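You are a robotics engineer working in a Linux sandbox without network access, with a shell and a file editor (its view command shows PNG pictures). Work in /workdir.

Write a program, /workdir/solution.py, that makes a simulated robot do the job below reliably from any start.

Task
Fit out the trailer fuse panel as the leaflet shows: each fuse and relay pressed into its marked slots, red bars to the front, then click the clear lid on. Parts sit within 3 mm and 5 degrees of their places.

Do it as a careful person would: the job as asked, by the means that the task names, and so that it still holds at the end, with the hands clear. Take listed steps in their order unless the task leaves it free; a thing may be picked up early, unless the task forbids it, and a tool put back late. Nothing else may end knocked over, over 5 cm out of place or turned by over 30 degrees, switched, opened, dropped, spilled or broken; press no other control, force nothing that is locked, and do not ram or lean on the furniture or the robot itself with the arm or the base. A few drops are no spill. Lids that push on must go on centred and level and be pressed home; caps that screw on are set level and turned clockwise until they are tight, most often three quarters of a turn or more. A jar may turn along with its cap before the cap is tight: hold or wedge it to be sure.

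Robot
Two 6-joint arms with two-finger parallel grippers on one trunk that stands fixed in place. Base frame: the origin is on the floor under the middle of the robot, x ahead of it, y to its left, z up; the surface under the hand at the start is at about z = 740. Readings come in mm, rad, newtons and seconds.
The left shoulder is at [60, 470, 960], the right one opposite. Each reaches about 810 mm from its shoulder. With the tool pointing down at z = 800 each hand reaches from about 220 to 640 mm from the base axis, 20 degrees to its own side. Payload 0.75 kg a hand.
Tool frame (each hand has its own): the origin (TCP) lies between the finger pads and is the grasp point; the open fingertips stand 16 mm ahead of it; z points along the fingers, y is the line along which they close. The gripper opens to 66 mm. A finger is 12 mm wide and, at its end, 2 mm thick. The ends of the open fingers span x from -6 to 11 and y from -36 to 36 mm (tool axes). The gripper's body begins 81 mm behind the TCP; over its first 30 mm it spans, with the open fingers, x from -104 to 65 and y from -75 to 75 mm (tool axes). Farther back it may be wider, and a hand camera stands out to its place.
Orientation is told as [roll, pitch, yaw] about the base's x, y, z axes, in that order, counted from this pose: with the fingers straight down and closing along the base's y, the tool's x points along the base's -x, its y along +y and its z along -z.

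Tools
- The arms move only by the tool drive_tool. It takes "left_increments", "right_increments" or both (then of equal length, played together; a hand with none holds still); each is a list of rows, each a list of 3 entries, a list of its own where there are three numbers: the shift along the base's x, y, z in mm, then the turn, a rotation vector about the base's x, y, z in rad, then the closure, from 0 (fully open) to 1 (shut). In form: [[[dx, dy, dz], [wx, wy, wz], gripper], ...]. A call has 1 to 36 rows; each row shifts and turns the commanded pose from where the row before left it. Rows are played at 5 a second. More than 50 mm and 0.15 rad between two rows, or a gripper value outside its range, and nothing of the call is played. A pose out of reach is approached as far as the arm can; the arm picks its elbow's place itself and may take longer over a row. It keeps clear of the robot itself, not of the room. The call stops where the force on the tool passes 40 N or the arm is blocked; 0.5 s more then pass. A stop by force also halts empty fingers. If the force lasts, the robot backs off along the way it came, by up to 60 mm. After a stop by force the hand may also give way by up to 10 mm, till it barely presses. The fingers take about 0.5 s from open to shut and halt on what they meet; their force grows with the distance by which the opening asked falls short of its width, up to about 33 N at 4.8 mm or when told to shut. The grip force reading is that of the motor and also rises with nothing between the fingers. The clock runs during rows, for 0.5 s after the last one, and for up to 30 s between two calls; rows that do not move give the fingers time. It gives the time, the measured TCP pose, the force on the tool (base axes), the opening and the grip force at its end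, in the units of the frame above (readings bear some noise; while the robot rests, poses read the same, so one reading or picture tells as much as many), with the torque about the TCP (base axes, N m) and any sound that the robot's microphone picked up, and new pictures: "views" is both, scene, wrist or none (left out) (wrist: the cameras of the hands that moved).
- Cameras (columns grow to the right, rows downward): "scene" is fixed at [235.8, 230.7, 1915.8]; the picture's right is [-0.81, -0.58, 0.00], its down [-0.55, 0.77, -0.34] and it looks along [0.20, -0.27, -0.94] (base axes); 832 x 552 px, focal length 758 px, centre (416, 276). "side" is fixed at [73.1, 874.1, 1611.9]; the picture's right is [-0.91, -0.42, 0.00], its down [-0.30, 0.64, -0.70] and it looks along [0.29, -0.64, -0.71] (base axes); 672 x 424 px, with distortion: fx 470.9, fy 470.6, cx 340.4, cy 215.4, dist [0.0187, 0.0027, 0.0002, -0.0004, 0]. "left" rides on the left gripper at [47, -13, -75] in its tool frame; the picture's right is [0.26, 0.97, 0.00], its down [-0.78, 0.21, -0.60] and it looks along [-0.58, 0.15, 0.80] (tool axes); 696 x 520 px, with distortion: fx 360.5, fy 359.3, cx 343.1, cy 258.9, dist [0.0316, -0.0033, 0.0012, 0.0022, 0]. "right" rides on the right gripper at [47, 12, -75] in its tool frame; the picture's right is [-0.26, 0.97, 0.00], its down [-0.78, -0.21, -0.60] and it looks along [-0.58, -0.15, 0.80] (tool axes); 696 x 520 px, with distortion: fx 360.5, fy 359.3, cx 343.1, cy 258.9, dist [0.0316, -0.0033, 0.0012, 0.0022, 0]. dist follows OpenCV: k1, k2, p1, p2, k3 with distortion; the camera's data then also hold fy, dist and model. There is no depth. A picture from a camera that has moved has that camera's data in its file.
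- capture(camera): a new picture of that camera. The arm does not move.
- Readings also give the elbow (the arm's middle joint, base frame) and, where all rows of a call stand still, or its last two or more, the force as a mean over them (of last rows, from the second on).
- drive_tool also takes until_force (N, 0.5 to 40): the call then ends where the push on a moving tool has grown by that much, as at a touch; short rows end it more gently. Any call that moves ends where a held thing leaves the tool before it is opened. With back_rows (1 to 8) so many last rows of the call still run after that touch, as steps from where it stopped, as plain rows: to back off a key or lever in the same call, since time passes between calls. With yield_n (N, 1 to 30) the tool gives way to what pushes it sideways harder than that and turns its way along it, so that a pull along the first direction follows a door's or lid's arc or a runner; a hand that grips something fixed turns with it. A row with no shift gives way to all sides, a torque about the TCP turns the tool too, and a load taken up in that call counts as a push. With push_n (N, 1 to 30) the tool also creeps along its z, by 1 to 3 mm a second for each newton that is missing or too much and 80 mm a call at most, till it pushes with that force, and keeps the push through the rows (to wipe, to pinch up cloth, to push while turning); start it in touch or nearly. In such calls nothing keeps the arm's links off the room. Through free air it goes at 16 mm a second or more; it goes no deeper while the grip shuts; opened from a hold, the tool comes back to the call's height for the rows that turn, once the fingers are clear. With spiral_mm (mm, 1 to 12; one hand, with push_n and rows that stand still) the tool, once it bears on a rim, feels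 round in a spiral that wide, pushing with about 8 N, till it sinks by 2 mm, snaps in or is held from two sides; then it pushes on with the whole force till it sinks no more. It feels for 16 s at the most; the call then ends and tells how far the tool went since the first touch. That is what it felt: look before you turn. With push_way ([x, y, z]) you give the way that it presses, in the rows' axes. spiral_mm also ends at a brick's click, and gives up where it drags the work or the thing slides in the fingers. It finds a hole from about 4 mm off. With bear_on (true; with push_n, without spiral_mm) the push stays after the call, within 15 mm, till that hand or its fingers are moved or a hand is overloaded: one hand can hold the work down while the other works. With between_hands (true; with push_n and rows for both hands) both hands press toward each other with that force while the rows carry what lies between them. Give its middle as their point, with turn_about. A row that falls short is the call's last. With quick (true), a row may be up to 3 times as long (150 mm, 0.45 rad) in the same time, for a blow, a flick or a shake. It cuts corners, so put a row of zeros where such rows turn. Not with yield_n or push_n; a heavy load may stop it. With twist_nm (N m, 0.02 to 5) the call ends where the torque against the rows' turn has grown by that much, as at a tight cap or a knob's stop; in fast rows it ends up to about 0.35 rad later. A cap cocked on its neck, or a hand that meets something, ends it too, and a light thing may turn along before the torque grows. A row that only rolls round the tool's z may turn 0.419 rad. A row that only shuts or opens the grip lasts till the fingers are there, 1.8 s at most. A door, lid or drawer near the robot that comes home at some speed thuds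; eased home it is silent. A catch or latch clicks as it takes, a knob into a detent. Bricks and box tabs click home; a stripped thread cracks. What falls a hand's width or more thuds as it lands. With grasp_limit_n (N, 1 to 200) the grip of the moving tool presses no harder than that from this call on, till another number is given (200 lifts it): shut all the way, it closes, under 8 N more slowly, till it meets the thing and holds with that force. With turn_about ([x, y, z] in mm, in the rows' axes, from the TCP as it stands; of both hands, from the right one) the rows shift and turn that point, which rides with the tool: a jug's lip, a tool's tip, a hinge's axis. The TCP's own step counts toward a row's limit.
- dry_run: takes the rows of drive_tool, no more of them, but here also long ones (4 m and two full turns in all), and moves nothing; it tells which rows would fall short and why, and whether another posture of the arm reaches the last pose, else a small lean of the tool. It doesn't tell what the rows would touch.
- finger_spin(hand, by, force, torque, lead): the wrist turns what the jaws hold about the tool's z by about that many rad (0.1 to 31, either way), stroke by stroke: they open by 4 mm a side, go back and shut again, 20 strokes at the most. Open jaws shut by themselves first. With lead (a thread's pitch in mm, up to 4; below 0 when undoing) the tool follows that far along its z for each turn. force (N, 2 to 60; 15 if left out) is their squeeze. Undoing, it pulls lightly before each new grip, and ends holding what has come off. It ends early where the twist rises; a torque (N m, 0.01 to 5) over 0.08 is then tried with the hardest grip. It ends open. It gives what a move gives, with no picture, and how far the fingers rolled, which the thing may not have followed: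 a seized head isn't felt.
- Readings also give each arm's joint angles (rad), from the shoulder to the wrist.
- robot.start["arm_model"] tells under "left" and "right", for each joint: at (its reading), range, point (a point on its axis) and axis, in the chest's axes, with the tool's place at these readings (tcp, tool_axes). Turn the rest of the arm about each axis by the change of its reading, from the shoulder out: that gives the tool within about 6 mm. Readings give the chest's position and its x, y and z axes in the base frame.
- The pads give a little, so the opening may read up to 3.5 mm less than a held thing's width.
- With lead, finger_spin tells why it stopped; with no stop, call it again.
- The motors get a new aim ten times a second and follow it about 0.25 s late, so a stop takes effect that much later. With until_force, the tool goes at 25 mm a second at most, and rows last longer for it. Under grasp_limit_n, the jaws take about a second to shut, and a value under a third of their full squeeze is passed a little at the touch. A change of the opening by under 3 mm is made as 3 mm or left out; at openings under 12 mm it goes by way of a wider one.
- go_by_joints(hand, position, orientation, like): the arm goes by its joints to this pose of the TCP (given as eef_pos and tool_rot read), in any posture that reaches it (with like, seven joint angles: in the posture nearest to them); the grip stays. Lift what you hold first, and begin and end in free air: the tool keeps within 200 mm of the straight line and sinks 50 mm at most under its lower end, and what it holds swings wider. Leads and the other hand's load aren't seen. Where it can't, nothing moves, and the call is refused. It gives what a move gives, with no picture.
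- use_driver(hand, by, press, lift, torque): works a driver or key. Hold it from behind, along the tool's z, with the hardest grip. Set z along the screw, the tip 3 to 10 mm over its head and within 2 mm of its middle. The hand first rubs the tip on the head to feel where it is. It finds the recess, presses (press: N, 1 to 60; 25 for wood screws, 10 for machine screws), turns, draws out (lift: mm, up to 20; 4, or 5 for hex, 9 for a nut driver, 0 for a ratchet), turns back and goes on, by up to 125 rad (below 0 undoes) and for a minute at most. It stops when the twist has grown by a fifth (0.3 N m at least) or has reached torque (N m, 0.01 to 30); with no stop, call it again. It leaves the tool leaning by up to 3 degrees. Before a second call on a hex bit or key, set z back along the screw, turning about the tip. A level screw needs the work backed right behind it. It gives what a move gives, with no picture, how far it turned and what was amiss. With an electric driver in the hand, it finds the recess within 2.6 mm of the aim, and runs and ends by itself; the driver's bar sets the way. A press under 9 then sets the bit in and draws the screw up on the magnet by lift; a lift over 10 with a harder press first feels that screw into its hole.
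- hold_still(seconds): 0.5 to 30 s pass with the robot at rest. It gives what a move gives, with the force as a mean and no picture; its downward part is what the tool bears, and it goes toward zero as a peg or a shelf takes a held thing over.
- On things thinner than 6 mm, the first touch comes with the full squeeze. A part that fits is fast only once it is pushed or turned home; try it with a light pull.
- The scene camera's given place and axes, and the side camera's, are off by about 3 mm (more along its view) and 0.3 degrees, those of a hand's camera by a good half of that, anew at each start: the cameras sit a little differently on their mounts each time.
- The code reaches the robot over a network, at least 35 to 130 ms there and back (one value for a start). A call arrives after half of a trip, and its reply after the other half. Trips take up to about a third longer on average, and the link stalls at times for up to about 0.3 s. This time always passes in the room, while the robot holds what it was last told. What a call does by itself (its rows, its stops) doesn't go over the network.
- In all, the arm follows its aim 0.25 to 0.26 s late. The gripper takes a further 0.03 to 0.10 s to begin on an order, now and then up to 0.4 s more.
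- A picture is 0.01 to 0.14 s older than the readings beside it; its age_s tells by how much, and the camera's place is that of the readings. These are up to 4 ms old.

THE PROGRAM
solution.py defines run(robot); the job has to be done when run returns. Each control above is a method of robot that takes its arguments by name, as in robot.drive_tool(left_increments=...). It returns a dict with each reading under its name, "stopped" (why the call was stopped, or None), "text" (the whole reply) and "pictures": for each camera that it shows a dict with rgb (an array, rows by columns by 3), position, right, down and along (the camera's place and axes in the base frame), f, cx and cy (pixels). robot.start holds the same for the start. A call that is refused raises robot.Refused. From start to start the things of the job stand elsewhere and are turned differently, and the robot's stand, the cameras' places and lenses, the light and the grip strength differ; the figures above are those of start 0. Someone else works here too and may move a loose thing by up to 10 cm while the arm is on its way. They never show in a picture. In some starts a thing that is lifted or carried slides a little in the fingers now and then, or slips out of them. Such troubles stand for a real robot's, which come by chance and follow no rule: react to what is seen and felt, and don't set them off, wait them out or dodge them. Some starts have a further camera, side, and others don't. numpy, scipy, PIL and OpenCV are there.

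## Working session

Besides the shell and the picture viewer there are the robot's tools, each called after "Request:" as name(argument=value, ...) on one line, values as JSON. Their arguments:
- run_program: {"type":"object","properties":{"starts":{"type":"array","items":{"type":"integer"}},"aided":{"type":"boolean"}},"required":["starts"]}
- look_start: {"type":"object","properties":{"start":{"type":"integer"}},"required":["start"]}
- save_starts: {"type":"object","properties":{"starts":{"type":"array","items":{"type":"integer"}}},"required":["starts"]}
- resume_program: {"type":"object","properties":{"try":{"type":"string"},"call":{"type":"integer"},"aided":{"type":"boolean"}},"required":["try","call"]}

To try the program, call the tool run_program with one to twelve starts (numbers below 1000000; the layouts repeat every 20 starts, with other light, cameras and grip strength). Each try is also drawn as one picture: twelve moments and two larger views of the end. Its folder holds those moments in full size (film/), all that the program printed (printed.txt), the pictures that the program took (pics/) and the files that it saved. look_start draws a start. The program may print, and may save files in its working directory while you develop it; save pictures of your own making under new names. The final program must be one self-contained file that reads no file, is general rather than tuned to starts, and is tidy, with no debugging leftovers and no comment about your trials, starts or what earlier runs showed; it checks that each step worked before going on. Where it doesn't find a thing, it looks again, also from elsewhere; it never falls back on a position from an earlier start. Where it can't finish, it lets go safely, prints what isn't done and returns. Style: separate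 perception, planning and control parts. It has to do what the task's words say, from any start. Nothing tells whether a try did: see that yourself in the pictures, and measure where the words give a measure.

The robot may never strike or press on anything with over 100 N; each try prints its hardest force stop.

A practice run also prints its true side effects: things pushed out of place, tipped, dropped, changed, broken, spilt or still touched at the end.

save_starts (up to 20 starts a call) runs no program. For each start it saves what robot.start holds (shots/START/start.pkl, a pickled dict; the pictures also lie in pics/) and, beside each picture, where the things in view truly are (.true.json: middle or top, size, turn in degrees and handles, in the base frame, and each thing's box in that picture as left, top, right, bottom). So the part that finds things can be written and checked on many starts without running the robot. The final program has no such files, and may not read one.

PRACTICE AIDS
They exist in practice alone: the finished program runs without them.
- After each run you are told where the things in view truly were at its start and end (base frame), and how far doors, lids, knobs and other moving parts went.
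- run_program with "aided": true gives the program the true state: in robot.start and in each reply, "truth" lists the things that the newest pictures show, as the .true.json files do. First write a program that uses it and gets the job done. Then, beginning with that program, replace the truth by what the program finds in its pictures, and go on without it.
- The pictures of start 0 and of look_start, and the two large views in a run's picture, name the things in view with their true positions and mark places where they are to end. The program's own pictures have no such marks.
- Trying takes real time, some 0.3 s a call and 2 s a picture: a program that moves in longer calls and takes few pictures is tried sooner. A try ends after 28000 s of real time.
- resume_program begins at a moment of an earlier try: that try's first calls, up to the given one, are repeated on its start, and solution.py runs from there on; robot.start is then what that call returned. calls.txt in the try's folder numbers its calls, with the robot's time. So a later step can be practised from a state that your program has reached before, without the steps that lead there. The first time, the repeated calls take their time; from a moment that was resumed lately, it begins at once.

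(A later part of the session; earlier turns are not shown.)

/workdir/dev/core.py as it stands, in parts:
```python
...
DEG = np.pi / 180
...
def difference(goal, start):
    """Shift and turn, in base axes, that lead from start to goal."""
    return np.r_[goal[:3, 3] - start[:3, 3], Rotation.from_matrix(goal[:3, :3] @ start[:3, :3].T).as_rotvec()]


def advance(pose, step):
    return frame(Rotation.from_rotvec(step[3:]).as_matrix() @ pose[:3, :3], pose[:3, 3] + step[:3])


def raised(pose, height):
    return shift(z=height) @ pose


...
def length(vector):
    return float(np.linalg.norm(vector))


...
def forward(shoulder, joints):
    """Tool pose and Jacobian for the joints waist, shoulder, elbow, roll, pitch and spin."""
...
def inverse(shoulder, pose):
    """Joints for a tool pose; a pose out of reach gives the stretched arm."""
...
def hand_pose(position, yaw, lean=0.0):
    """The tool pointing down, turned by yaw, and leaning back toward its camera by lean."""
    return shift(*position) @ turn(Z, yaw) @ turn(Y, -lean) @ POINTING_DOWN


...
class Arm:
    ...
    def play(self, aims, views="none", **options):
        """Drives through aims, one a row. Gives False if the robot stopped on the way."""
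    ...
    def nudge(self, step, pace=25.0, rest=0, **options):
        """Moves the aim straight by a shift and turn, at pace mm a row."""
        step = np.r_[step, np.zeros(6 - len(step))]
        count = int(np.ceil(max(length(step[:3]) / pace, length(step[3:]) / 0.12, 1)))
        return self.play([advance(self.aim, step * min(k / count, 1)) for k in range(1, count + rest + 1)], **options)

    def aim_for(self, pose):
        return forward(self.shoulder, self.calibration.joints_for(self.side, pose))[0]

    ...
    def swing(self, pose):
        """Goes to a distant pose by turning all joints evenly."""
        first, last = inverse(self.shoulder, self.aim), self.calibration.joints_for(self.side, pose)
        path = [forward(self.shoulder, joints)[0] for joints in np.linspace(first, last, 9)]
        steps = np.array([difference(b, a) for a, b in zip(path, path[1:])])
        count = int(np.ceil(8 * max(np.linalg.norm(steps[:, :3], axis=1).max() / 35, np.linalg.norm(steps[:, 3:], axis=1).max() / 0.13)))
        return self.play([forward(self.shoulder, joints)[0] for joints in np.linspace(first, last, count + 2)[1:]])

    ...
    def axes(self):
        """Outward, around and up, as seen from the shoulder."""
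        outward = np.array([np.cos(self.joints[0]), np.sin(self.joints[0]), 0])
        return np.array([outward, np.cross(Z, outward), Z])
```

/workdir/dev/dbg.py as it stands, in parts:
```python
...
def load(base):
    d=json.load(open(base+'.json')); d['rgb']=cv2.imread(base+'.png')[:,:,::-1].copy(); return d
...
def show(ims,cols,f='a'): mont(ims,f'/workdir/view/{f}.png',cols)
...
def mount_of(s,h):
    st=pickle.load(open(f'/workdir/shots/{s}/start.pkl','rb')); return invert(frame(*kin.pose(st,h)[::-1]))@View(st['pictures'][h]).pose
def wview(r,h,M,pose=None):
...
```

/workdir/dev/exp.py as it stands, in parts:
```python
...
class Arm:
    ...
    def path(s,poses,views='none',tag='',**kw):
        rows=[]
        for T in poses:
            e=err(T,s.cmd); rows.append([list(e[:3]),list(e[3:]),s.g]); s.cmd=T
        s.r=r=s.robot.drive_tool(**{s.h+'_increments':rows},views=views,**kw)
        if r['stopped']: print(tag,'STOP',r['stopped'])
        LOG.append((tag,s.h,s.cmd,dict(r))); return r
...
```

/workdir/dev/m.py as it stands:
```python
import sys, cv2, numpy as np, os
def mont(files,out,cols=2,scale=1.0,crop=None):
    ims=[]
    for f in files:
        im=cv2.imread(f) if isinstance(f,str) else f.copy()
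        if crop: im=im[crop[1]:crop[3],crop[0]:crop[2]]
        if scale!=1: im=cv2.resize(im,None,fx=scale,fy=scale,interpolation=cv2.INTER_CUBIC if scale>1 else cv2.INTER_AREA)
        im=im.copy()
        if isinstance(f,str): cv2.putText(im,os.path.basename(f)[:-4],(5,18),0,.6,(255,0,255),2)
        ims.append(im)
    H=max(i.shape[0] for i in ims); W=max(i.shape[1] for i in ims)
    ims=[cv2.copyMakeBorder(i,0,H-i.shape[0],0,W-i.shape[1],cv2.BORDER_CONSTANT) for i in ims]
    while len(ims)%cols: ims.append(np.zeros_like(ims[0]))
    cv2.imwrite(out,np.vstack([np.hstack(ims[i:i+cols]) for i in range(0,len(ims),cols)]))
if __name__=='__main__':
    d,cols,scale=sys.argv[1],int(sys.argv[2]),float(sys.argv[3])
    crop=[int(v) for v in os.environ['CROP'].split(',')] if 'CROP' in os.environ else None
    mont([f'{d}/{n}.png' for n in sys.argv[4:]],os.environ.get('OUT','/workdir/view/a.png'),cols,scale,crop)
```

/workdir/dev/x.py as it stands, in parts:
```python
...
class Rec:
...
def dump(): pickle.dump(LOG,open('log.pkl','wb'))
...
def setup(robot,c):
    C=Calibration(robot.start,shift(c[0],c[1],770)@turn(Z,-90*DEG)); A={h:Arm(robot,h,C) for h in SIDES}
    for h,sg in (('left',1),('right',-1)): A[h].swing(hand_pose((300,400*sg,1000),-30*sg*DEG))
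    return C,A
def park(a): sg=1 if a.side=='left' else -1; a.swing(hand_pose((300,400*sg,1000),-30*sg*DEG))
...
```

```bash
cd /workdir; cat runs/013_start3/printed.txt | cut -c1-260 | head -100; python3 dev/m.py runs/013_start3 3 0.62 part25 part0 h1 over near down0
```

```text
survey (0.99, array([ 0.03, -8.07,  0.88, -1.95,  1.73, -1.37]))
survey (1.0, array([ 1.5 ,  1.71, -0.03,  0.16,  0.  , -0.03]))
survey (0.99, array([ 0.02,  0.92, -0.7 ,  0.11, -0.13, -0.05]))
survey (1.0, array([ 0.21, -0.2 ,  0.03,  0.03, -0.05, -0.01]))
part 0.8547558784484863 0.6965174129353234 140 [ 3.74 -0.65 -0.07 -0.29 -0.1   0.14]
part 0.8416618704795837 0.7979274611398963 154 [-0.22 -0.13  0.1  -0.29  0.06  0.11]
approach 11 [-2.42 -2.24 -1.41 -0.33  0.37 -0.77] 7.4 -3.0 -22.4 | 4.0 -3.3 -10.5 | 0.8 -2.6 -5.1 | 0.3 -1.6 -1.6 | -0.0 -1.4 -1.5 | -1.5 -0.9 -1.7 | -1.7 -0.8 -1.7 | -2.0 -1.0 -1.6 | -2.5 -0.9 -1.5 | -2.9 -0.6 -1.5 | -3.2 -0.5 -1.4 | -3.3 -0.5 -1.4
part 0.84 147 [-0.18  0.68 -0.67 -0.43 -0.03  0.41]
closed 27.0 [ 2.31 -5.97 -2.35 -1.41 -0.86 -0.1 ] [-3.39 -1.61  7.79]
inhand 0.2 30 [-0.99  0.46  0.44 -0.18  0.2   0.11]
inhand 0.6054421768707483 89 [-0.02  2.41 -0.22  0.18  0.02 -0.  ]
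inhand 0.564625850340136 83 [-0.03  0.09 -0.06  0.04  0.01  0.01]
panel (1.0, 226, array([ 0.32, -0.02, -0.24,  0.  , -0.05,  0.02]))
over rel [ 5.52 -6.89 46.6  -0.43 -0.32  0.01]
approach 7 [-1.59 -0.29 -0.63 -0.86  0.38  0.18] 7.6 -12.2 -32.1 | 4.0 -4.9 -14.6 | 1.5 -2.8 -5.8 | 1.2 -1.0 -1.9 | -0.8 0.8 -1.8 | -1.1 0.9 -2.0 | -1.3 0.9 -1.8 | -1.2 1.1 -0.6
inhand 0.5608108108108109 83 [-0.07 -0.05 -0.19 -0.08 -0.02 -0.01]
panel (1.0, 210, array([ 0.15,  0.1 ,  0.06, -0.  ,  0.03,  0.02]))
near rel [-0.75  1.68 15.29  0.3   0.85 -0.2 ]
   (0, 0) [-1.09  1.65 13.75  0.27  0.86 -0.14] [-3.6 -4.   0.7]
   (0, 0) [-2.17  2.7  13.97  0.58  1.08  0.06] [-0.5 -0.3  0.7]
   (0, 0) [-1.35  2.56 11.35  0.69  1.02  0.21] [2.3 3.2 3.1]
   (0, 0) [-1.32  2.45 11.33  0.94  1.08  0.29] [2.6 5.1 6.6]
   (0, 0) [-1.34  2.36 11.35  1.11  1.34  0.24] [3.6 5.2 6.1]
   (0, 0) [-1.19  2.3  11.37  1.29  1.46  0.36] [4.9 4.7 5.9]
   (0, 0) [-1.28  2.4  11.34  1.4   1.52  0.42] [3.  4.7 6.5]
   (0, 0) [-1.37  2.09 11.16  1.54  1.79  0.35] [4.2 4.9 5.7]
   (0, 0) [-1.19  1.94 11.26  1.78  1.93  0.39] [4.6 6.2 6.7]
inhand 0.5743243243243243 85 [-0.05 -0.05  0.07 -0.04 -0.   -0.02]
panel (1.0, 200, array([-0.18, -0.28, -0.2 , -0.  , -0.02,  0.02]))
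down0 rel [-0.96  2.07 11.62  1.75  1.9   0.34]
approach 11 [-2.18 -2.74 -0.47 -0.99  0.45 -0.35] 10.2 -11.3 -29.7 | 5.8 -6.2 -15.2 | 1.6 -3.0 -6.3 | 0.6 -0.0 -2.7 | -0.2 0.2 -1.4 | -0.5 0.3 -1.4 | -1.9 0.4 -1.5 | -1.9 0.4 -1.5 | -1.7 0.4 -0.9 | -1.7 0.4 -0.8 | -3.1 0.2 -1.0 | -3.5 -0.0 -0.5
   (1, 0) [-0.56  1.03 11.42  0.42  0.86  0.66] [2.5 4.3 4.7]
   (1, 0) [-0.56  1.04 11.51  0.66  1.01  0.77] [3.4 5.3 4.7]
   (1, 0) [-0.51  0.89 11.55  0.74  1.1   0.68] [2.  4.2 6.1]
   (1, 0) [-0.48  0.96 11.56  0.8   1.04  0.72] [2.6 4.2 5.8]
   (1, 0) [-0.55  1.02 11.51  0.97  1.25  0.77] [1.  3.5 7.6]
   (1, 0) [-0.42  0.83 11.56  1.12  1.44  0.76] [2.4 4.3 9.3]
   (1, 0) [-0.46  0.89 11.54  1.16  1.43  0.8 ] [1.8 3.  9.7]
   (1, 0) [-0.44  0.97 11.55  1.17  1.43  0.8 ] [ 0.3  2.1 12. ]
   (1, 0) [-0.55  1.07 11.52  1.4   1.6   0.89] [ 1.1  1.5 12.2]
inhand 0.581081081081081 86 [ 0.01  0.04 -0.1   0.09  0.04 -0.02]
panel (0.9902439024390244, 203, array([-0.26,  0.17, -0.04, -0.02,  0.01,  0.04]))
down1 rel [-0.33  0.95 11.37  1.5   1.61  0.84]
approach 8 [-0.61 -0.73  0.44 -0.8   0.19  0.39] 11.6 -11.0 -26.2 | 4.6 -5.9 -16.6 | 1.3 -2.2 -7.9 | 0.4 0.1 -4.3 | -0.3 0.2 -2.1 | -0.5 0.3 -1.2 | -0.6 0.3 -1.2 | -0.9 0.3 -1.1 | -0.9 0.0 0.4
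   (0, 1) [-1.76  2.49 14.75  0.42  0.97 -0.25] [0.8 0.8 0.1]
   (0, 1) [-1.4   1.83 12.06  0.42  1.06 -0.24] [ 2.8  2.9 -0.2]
   (0, 1) [-1.27  1.99 11.12  0.5   1.1  -0.24] [3.2 2.7 1.6]
   (0, 1) [-1.34  2.19 11.09  0.6   1.08 -0.16] [1.8 2.6 3.3]
   (0, 1) [-1.41  2.29 10.98  0.77  1.07 -0.04] [2.2 3.8 5.9]
   (0, 1) [-1.51  2.34 11.05  0.92  1.23  0.02] [1.6 3.5 7.1]
   (0, 1) [-1.48  2.36 11.05  1.16  1.43  0.05] [1.8 3.5 8.7]
   (0, 1) [-1.43  2.22 11.09  1.26  1.61  0.09] [1.8 3.8 8. ]
   (0, 1) [-1.38  2.22 11.09  1.41  1.76  0.17] [2.5 3.8 8.2]
inhand 0.5472972972972973 81 [ 0.03 -0.02  0.09 -0.03  0.05 -0.  ]
panel (0.995, 199, array([-0.09, -0.08, -0.19, -0.02,  0.02, -0.02]))
down2 rel [-1.25  2.23 11.53  1.41  1.78  0.18]
approach 7 [-0.26 -0.23  1.86 -0.45  0.31  0.23] 9.7 -9.9 -30.7 | 5.3 -4.8 -15.2 | 3.2 -3.8 -6.5 | 0.5 -2.2 -3.5 | -0.6 -0.0 -2.1 | -0.6 0.0 -1.0 | -0.7 0.1 -1.0 | -0.3 0.1 1.9
   (-1, 0) [-1.93  0.59 12.51  0.34  0.53 -0.2 ] [-3.2 -4.8  0.6]
   (-1, 0) [-2.71  1.43 12.64  0.58  0.73 -0.05] [-1.9 -0.7  1.3]
   (-1, 0) [-4.01  2.41 12.33  0.81  1.02  0.11] [0.5 1.1 1.1]
   (-1, 0) [-3.76  2.43 11.54  1.01  1.01  0.36] [1.8 4.  7.5]
   (-1, 0) [-3.59  2.27 11.66  1.3   1.42  0.58] [2.8 6.  6.9]
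   (-1, 0) [-3.16  2.16 11.56  1.63  1.66  0.68] [5.  6.9 6. ]
   (-1, 0) [-3.17  2.09 11.55  1.63  1.66  0.69] [2.5 3.1 5.8]
   (-1, 0) [-2.91  1.68 11.65  1.79  1.85  0.68] [4.9 6.8 6.3]
   (-1, 0) [-2.78  1.62 11.62  1.9   1.94  0.72] [4.5 6.4 7.5]
inhand 0.5472972972972973 81 [ 0.01 -0.02 -0.04 -0.02  0.02 -0.  ]
panel (1.0, 200, array([-0.15, -0.06,  0.03, -0.01,  0.03, -0.01]))
down3 rel [-2.63  1.67 11.54  1.88  1.92  0.72]
approach 7 [-0.19 -0.83 -0.42 -0.63 -0.19  0.18] 11.9 -10.7 -24.4 | 5.6 -3.7 -20.9 | 2.9 -3.8 -8.1 | 2.0 -0.7 -3.3 | -0.7 -0.7 -1.9 | -0.5 -0.5 -0.7 | -0.6 -0.4 -0.4 | -0.8 -0.4 -0.4
   (0, -1) [-1.26 -0.75 14.13 -0.2   0.62 -0.16] [-3.7 -4.7  0.3]
   (0, -1) [-2.17  0.18 14.18 -0.05  0.92 -0.11] [-2.  -1.8  0.3]
   (0, -1) [-2.62  0.98 13.98  0.09  1.15 -0.04] [0.8 2.7 0.6]
   (0, -1) [-1.79  0.71 11.29  0.15  1.08  0.17] [1.1 3.4 3.2]
   (0, -1) [-1.79  0.66 11.31  0.39  1.16  0.45] [2.7 5.4 5.7]
   (0, -1) [-1.75  0.63 11.3   0.51  1.34  0.48] [3.7 5.7 5.5]
   (0, -1) [-1.66  0.57 11.31  0.66  1.51  0.52] [3.6 4.7 6.4]
   (0, -1) [-1.65  0.55 11.34  0.89  1.69  0.57] [2.6 6.1 5.8]
   (0, -1) [-1.59  0.59 11.29  0.95  1.69  0.64] [4.1 5.6 6.9]
inhand 0.5608108108108109 83 [ 0.   -0.06  0.04 -0.03  0.02 -0.01]
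panel (0.9951219512195122, 204, array([ 0.16,  0.02, -0.07, -0.01, -0.03,  0.02]))
down4 rel [-1.64  0.42 11.54  0.94  1.75  0.61]
approach 8 [-1.12 -1.02 -0.35 -0.91  0.25 -0.31] 12.4 -10.7 -24.5 | 4.4 -3.1 -16.6 | 1.8 -3.4 -7.3 | -0.0 -1.6 -4.6 | -0.3 -1.3 -2.3 | -0.7 -0.5 -2.5 | -1.1 0.1 -2.4 | -2.1 -0.0 -2.4 | -1.5 0.2 -0.3
   (0, 2) [-1.85  3.53 15.15  0.31  1.01  0.34] [-1.5 -1.   1. ]
   (0, 2) [-3.19  4.1  14.88  0.51  1.34  0.51] [2.1 0.6 0.4]
   (0, 2) [-1.29  3.4  11.71  0.5   1.1   0.45] [0.1 0.3 0.2]
   (0, 2) [-1.17  3.67 11.34  0.65  1.06  0.44] [2.  4.  5.8]
   (0, 2) [-1.28  3.66 11.29  0.88  1.33  0.4 ] [2.9 4.2 6.5]
   (0, 2) [-1.17  3.63 11.39  0.96  1.3   0.48] [3.3 4.7 7.2]
   (0, 2) [-1.22  3.52 11.43  1.2   1.47  0.51] [2.5 3.6 7.5]
   (0, 2) [-1.28  3.66 11.31  1.26  1.53  0.47] [2.3 2.9 9.2]
   (0, 2) [-1.12  3.53 11.41  1.41  1.72  0.5 ] [1.7 3.1 9.4]
inhand 0.5675675675675675 84 [-0.01  0.06 -0.05 -0.02  0.02 -0.01]
panel (0.9950980392156863, 203, array([ 0.07, -0.04, -0.11, -0.01, -0.  ,  0.  ]))
down5 rel [-1.2   3.62 11.51  1.41  1.74  0.5 ]
approach 6 [ 0.14 -0.34 -0.01 -0.37  0.06  0.26] 10.6 -11.3 -29.2 | 5.9 -4.0 -14.4 | 3.1 -4.1 -8.0 | 1.1 -0.3 -2.6 | 0.2 -0.5 -1.2 | -0.2 -0.5 -1.3 | -0.2 -0.3 -0.0
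   (2, 0) [ 1.87  0.81 13.65  0.07  0.4  -0.26] [-4.6 -5.3  1.3]
   (2, 0) [ 0.76  1.53 14.01  0.25  0.69 -0.16] [-0.3 -1.7  1. ]
   (2, 0) [-0.35  2.4  14.06  0.5   0.93  0.01] [1.6 2.5 0.9]
   (2, 0) [ 0.69  1.87 11.39  0.52  0.79  0.22] [2.1 3.6 4.8]
```

View /workdir/view/a.png

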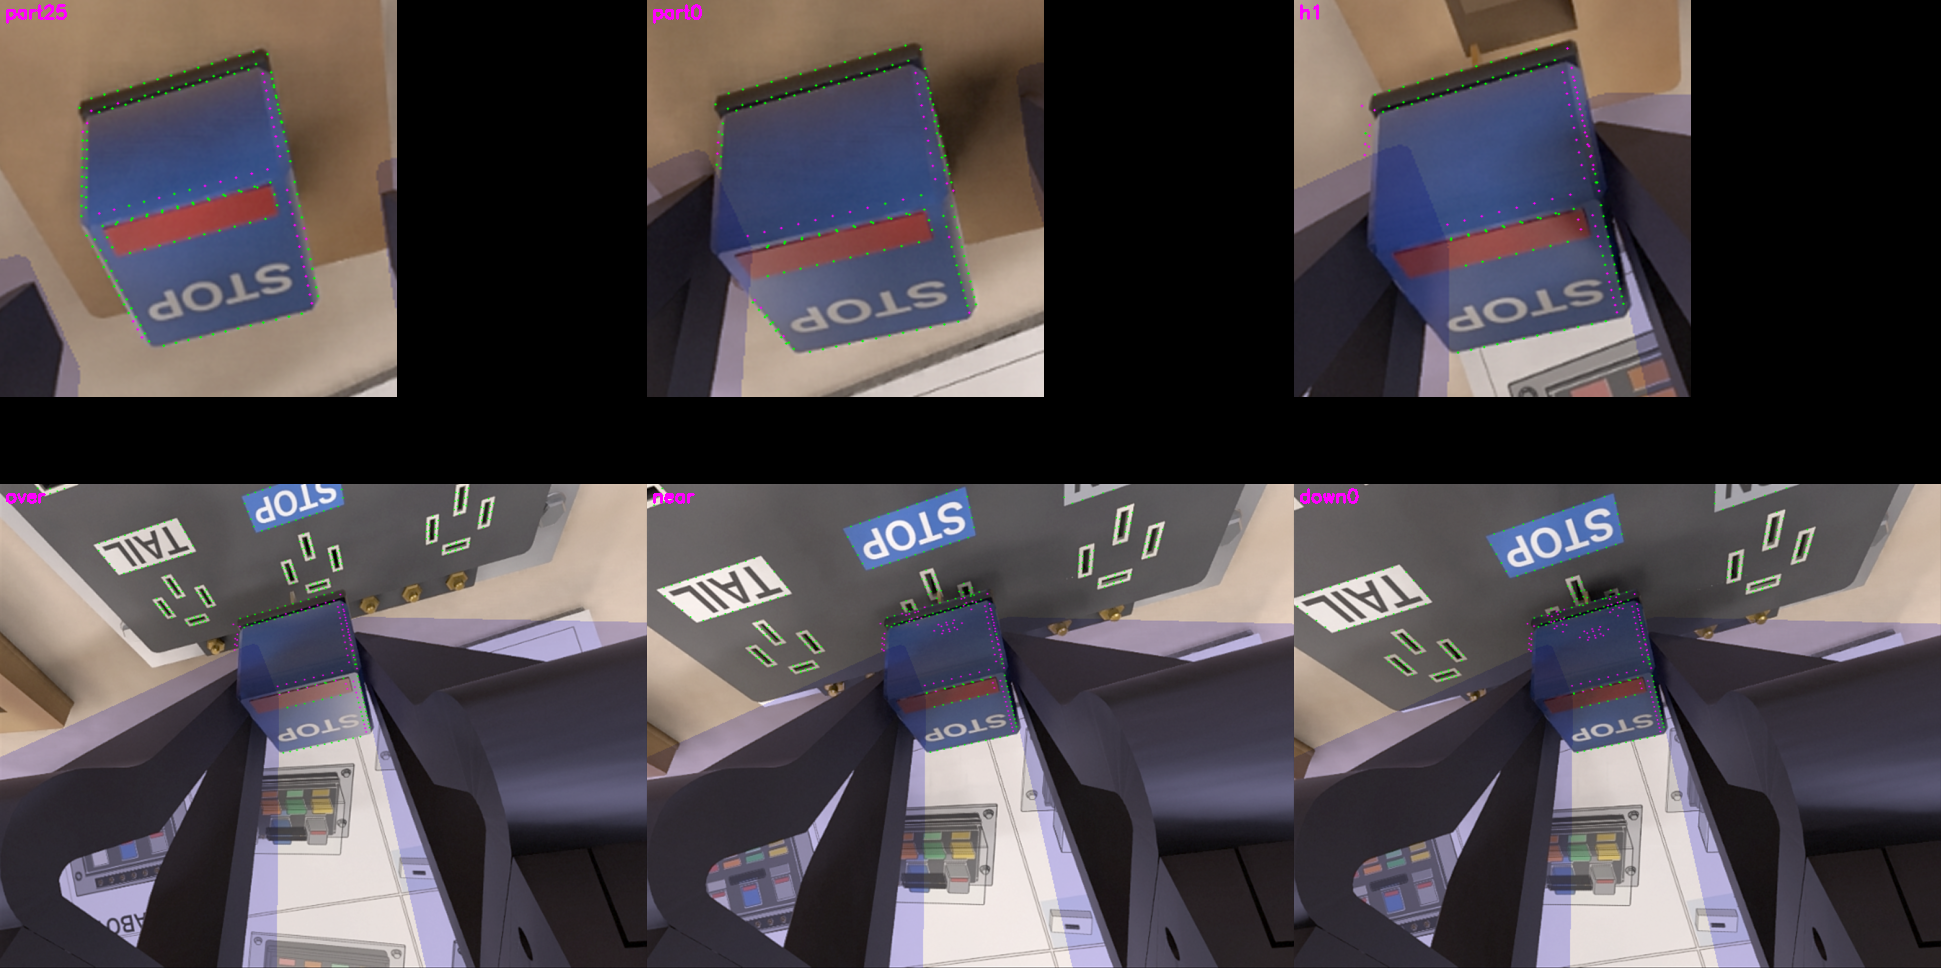

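```bash
cd /workdir; cat > dev/t21.py <<'E'
from dbg import *
L=pickle.load(open('runs/013_start3/log.pkl','rb'))
P=[(i,r['pictures']['right']['rgb']) for i,(n,k,r) in enumerate(L) if r.get('pictures') and i]
ims=[]
for i,im in P[8:]:
    c=((im[95:190,250:390,::-1]/255.)**.6*255).astype(np.uint8); c=cv2.resize(c,None,fx=4.4,fy=4.4,interpolation=cv2.INTER_CUBIC); cv2.putText(c,str(i),(5,20),0,.7,(0,255,255),2); ims.append(c)
show(ims[:9],3)
E
python3 dev/t21.py
```

```text
(no output)
```

View /workdir/view/a.png

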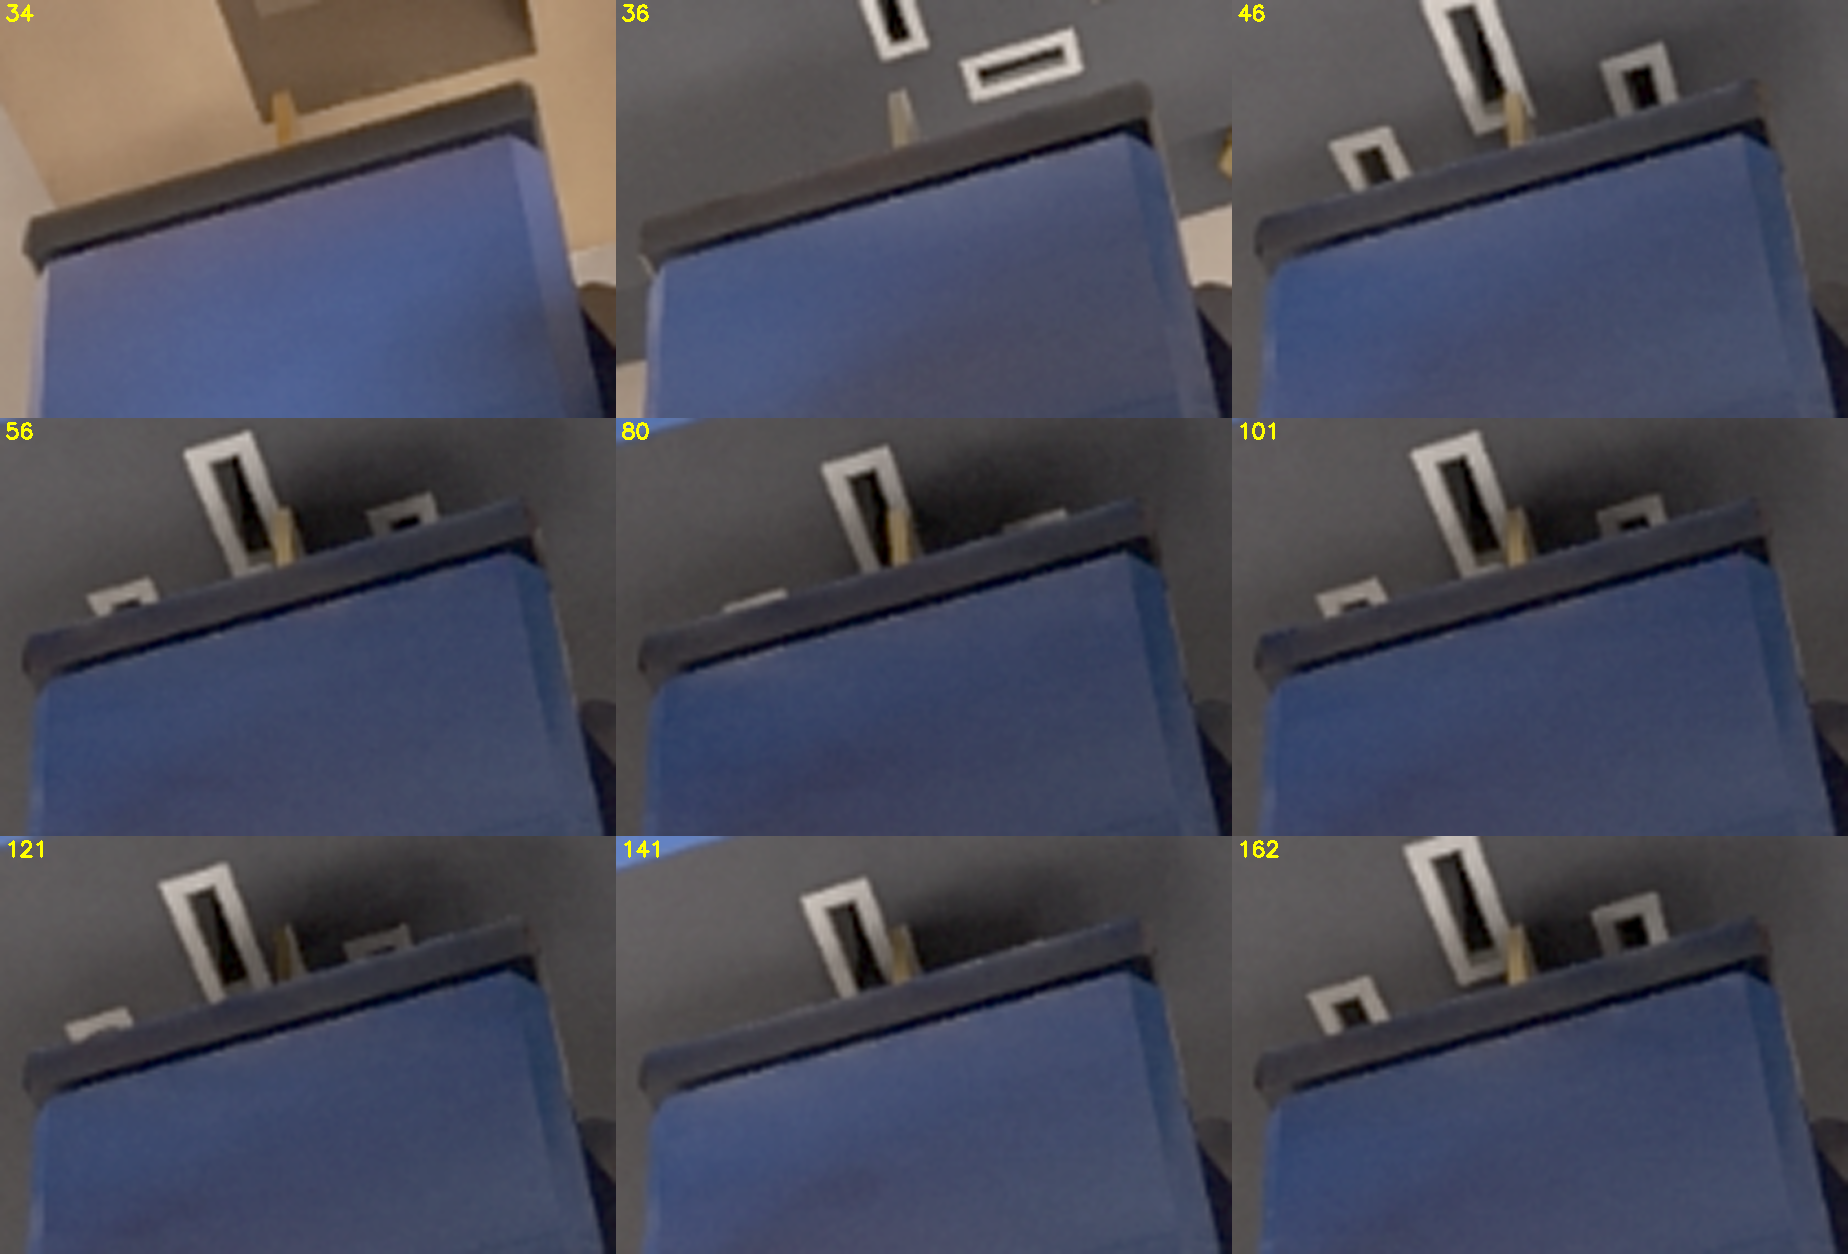

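```bash
cd /workdir; cat > solution.py <<'E'
import sys
sys.path.insert(0,'/workdir/dev')
from x import *
def run(robot):
    try: main(Rec(robot))
    finally: dump()
def stroke(a,bottom,sway,H=45,down=(.6,.3,.1,0)):
    top=raised(bottom,H); q=inverse(a.shoulder,top); up=max(top[2,3]-a.aim[2,3],0)
    ex=forward(a.shoulder,q+sway)[0]
    return a.play([raised(a.aim,up/2),raised(a.aim,up),ex,ex,top,top]+[raised(bottom,H*k) for k in down])
def main(robot):
    C,A=setup(robot,(450,-30))
    rng=np.random.default_rng(1)
    for h,sg in (('left',-1),('right',1)):
        a=A[h]; V=[]
        while len(V)<4:
            yaw=rng.choice([0,sg*90]); lean=rng.uniform(10,35)
            T=hand_pose([rng.uniform(400,480),rng.uniform(-90,60),840],yaw*DEG,lean*DEG)
            q=inverse(a.shoulder,T)
            if q[1]<1.12 and q[2]>.6 and q[4]>.35 and abs(q[5])<2.8 and abs(q[3])<1.5: V.append((yaw,T))
        V.sort(key=lambda v:v[0])
        for y,T in V:
            print(h,y,inverse(a.shoulder,T))
            for var,sway in (('a',(14,-25,35,30,0,30)),('b',(14,10,-35,30,0,30)),('0',(0,0,0,0,0,0))):
                a.swing(raised(T,45)); bottom=a.aim_for(T); out=[]
                for i in range(7):
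                    stroke(a,bottom,np.array(sway)*1e-3); e=difference(T,a.pose); out.append(np.r_[a.axes()@e[:3],length(e[3:])/DEG])
                    bottom=advance(bottom,e*(1 if i<2 else .7))
                print('  ',var,' | '.join('%5.1f %5.1f %5.1f %.1f'%tuple(c) for c in out))
        a.nudge([0,0,60]); park(a)
E
```

```text
(no output)
```

Request:
run_program(starts=[3], aided=true)

```text
start 3: the program ran to its end; ended at 488 s after 198 calls; force stops 0; side effects: none; picture: runs/014_start3/film.png
truly, at the start (base frame, mm): plug-in relay middle [440.0, -211.0, 767.0], turned -13.0 degrees; plug-in relay middle [503.0, -225.0, 767.0], turned -103.0 degrees; plug-in relay middle [378.0, -197.0, 767.0], turned 167.0 degrees; maxi fuse middle [466.0, 222.0, 765.0], turned -61.0 degrees; maxi fuse middle [385.0, 178.0, 765.0], turned -61.0 degrees; maxi fuse middle [507.0, 244.0, 765.0], turned -61.0 degrees; maxi fuse middle [426.0, 200.0, 765.0], turned -61.0 degrees; clear panel lid middle [297.0, 2.0, 770.0], turned -99.0 degrees; wooden fuse block middle [446.0, 211.0, 750.0], turned -61.0 degrees; banded short socket middle [360.0, 385.0, 759.0], turned -61.0 degrees; wooden relay block middle [440.0, -211.0, 750.0], turned -103.0 degrees; banded short socket middle [435.0, 380.0, 759.0], turned -77.0 degrees; banded deep socket middle [520.0, 380.0, 778.0], turned -109.0 degrees; banded short socket middle [370.0, 450.0, 759.0], turned -135.0 degrees; banded short socket middle [445.0, 445.0, 759.0], turned -93.0 degrees; fuse panel leaflet middle [682.0, -89.0, 873.0], turned -83.0 degrees
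truly, at the end (base frame, mm): plug-in relay middle [440.0, -211.0, 767.0], turned -13.0 degrees; plug-in relay middle [503.0, -225.0, 767.0], turned -103.0 degrees; plug-in relay middle [378.0, -197.0, 767.0], turned 167.0 degrees; maxi fuse middle [466.0, 222.0, 765.0], turned -61.0 degrees; maxi fuse middle [385.0, 178.0, 765.0], turned -61.0 degrees; maxi fuse middle [507.0, 244.0, 765.0], turned -61.0 degrees; maxi fuse middle [426.0, 200.0, 765.0], turned -61.0 degrees; clear panel lid middle [297.0, 2.0, 770.0], turned -99.0 degrees; banded short socket middle [360.0, 385.0, 759.0], turned -61.0 degrees; banded short socket middle [370.0, 450.0, 759.0], turned -135.0 degrees; banded short socket middle [435.0, 380.0, 759.0], turned -77.0 degrees; banded short socket middle [445.0, 445.0, 759.0], turned -93.0 degrees; banded deep socket middle [520.0, 380.0, 778.0], turned -109.0 degrees; banded deep socket middle [530.0, 450.0, 778.0], turned -125.0 degrees; wooden relay block middle [440.0, -211.0, 750.0], turned -103.0 degrees; wooden fuse block middle [446.0, 211.0, 750.0], turned -61.0 degrees
0.5   0.5  -0.2 0.4 |  -2.6   0.3  -2.1 0.3 |   0.7  -1.3   0.7 0.2 |   1.0   0.5   0.7 0.2
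   0   2.6   1.8  -4.5 0.9 |   0.3   0.6   1.2 0.3 |  -1.7  -0.0   0.0 0.2 |  -0.1  -2.8   1.9 0.1 |   0.7  -2.8  -1.2 0.2 |   1.0  -1.7  -0.0 0.3 |  -0.2   0.2   0.2 0.4
right 0 [ 1.01  0.73  1.24 -0.38  1.    1.19]
   a   2.1  -0.1  -1.9 0.5 |  -1.0  -1.7  -0.6 0.4 |   1.4  -0.9  -0.6 0.0 |  -1.5   0.2  -0.6 0.3 |   0.9  -1.5   0.7 0.3 |   0.4   1.0  -0.4 0.3 |  -0.8   0.8  -0.1 0.3
   b   2.1  -0.7  -1.9 0.7 |   0.0  -1.1  -0.5 0.1 |  -1.2  -0.7   0.5 0.4 |  -0.4  -0.9   0.5 0.2 |  -0.3  -1.5  -0.6 0.3 |   1.4   1.3  -2.6 0.2 |  -0.1   2.6   2.1 0.3
   0   1.4   1.6  -2.2 0.3 |   0.7  -1.0   0.3 0.4 |  -0.0  -0.4   0.7 0.4 |  -0.6  -0.7  -2.7 0.4 |   0.5  -0.3   2.2 0.2 |  -0.1  -0.5  -0.7 0.1 |   1.1  -0.5  -0.2 0.2
right 0 [ 1.01  1.    0.71 -0.23  1.3   1.06]
   a   1.2  -2.6  -0.2 0.8 |   1.1   0.3  -0.8 0.3 |  -0.5  -0.4  -0.1 0.4 |  -0.9  -0.5   0.5 0.3 |  -0.2  -0.0  -0.9 0.0 |   0.7  -0.0   0.1 0.3 |  -1.2   0.1  -0.6 0.3
   b   0.9  -3.1   2.3 1.0 |   2.4   1.1   2.3 0.5 |  -2.6  -0.3  -5.8 0.6 |  -0.8   0.9  -1.9 0.4 |   2.4  -1.1   5.8 0.6 |   0.4  -1.2   2.2 0.2 |   0.7   1.1   5.3 0.7
   0   1.7   0.7  -0.1 0.1 |   0.8  -0.6  -0.9 0.5 |   0.5   1.1   1.1 0.1 |  -1.0   1.1  -2.4 0.2 |   1.4   1.1   3.0 0.4 |  -0.7  -0.4  -1.8 0.2 |   0.9   0.5   4.5 0.4
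right 0 [ 0.97  0.71  1.31 -0.52  0.89  1.26]
   a   0.7  -1.5  -2.3 0.5 |   1.6   0.7  -1.5 0.2 |  -1.5  -0.8  -0.6 0.3 |   0.8  -0.1   2.9 0.2 |  -0.3   0.6   0.7 0.3 |   0.1  -1.9  -0.9 0.2 |   0.2  -0.0  -0.3 0.5
   b   0.4  -0.9  -3.2 0.8 |   2.4  -1.3  -0.5 0.2 |  -1.3   1.2  -0.5 0.3 |  -1.0  -1.0   0.2 0.1 |   1.0   0.2   0.8 0.2 |  -0.9  -1.9   1.2 0.2 |  -0.7   1.1  -0.5 0.5
   0   1.0   0.1  -4.3 0.6 |   1.3  -0.2   1.4 0.3 |   0.4   0.7  -0.7 0.3 |  -0.2   0.2   0.4 0.1 |   0.4   1.2   1.7 0.4 |  -0.1   0.2  -1.2 0.2 |   1.3   0.1  -0.6 0.3
right 90 [ 0.64  0.63  1.52  0.72  0.75 -1.41]
   a   1.5  -0.9  -4.0 1.7 |   1.0  -0.5  -0.0 0.2 |  -1.1  -0.8  -0.0 0.2 |  -0.9   0.1   0.9 0.4 |   0.8   1.0  -0.3 0.3 |  -0.5   1.1  -0.7 0.2 |   0.9   0.9   1.9 0.1
   b   2.3  -1.6  -2.9 1.6 |  -1.2   0.6  -0.9 0.4 |   1.2   1.0   0.3 0.4 |  -1.0  -0.5  -0.9 0.2 |   0.7   0.5   0.3 0.2 |  -0.2  -1.7   0.1 0.3 |   1.0   1.0   0.2 0.1
   0   3.2  -0.6  -3.5 1.5 |  -1.8   2.7   0.5 0.2 |  -0.9   1.4   1.0 0.3 |   1.2   0.1   0.2 0.2 |   0.8  -0.3  -1.9 0.2 |  -1.6  -0.4   1.4 0.3 |   1.2  -2.8  -1.2 0.7
```

```bash
cd /workdir; head -8 runs/014_start3/printed.txt
```

```text
left -90 [-0.79  0.76  1.18 -0.26  1.    0.9 ]
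   a   0.8  -3.6  -3.8 1.6 |   1.6   0.7   1.5 0.3 |  -1.4  -0.0  -0.1 0.4 |  -0.0  -0.0  -1.1 0.3 |   0.4  -0.1  -0.5 0.3 |  -0.2   0.4   0.9 0.3 |  -0.1  -0.8  -1.6 0.1
   b   1.1  -3.5  -3.0 1.6 |  -0.5   1.9   0.2 0.5 |   1.8  -1.1  -0.0 0.4 |  -0.3  -0.1   0.0 0.2 |  -1.4  -2.8  -0.0 0.1 |  -0.4   1.7   0.1 0.1 |   0.0   1.3  -0.2 0.2
   0   2.0   2.9  -1.9 1.7 |  -0.5  -2.7  -0.9 0.3 |   0.5  -3.3  -1.7 0.7 |   0.3  -2.1   0.9 0.2 |  -0.1  -0.5   0.7 0.2 |  -1.4   0.4  -1.1 0.2 |   1.5   2.2   1.5 0.6
left 0 [-1.05  0.64  1.49  0.71  0.83 -1.49]
   a   1.7  -2.1  -4.2 0.7 |   0.2   0.3  -1.1 0.4 |   0.6  -0.1   1.3 0.3 |   0.2  -0.8   0.1 0.3 |   0.9   0.1   1.0 0.3 |  -0.9  -0.1  -1.2 0.4 |  -0.1   1.1  -1.0 0.1
   b   1.0  -1.6  -5.4 0.5 |  -0.2   0.1   3.1 0.2 |   0.5  -0.2   0.1 0.1 |   0.2  -0.7  -2.3 0.4 |   1.1   0.8  -0.5 0.3 |   1.0   0.6   0.7 0.2 |  -0.6  -0.4   0.2 0.1
   0   1.3   0.3  -3.2 0.9 |   1.2  -0.8  -0.5 0.1 |  -0.0  -1.0  -0.3 0.3 |   0.0  -0.3  -0.2 0.2 |  -0.3  -0.2   0.5 0.2 |  -0.4  -0.1   1.1 0.2 |  -0.9   0.2   0.8 0.1
```

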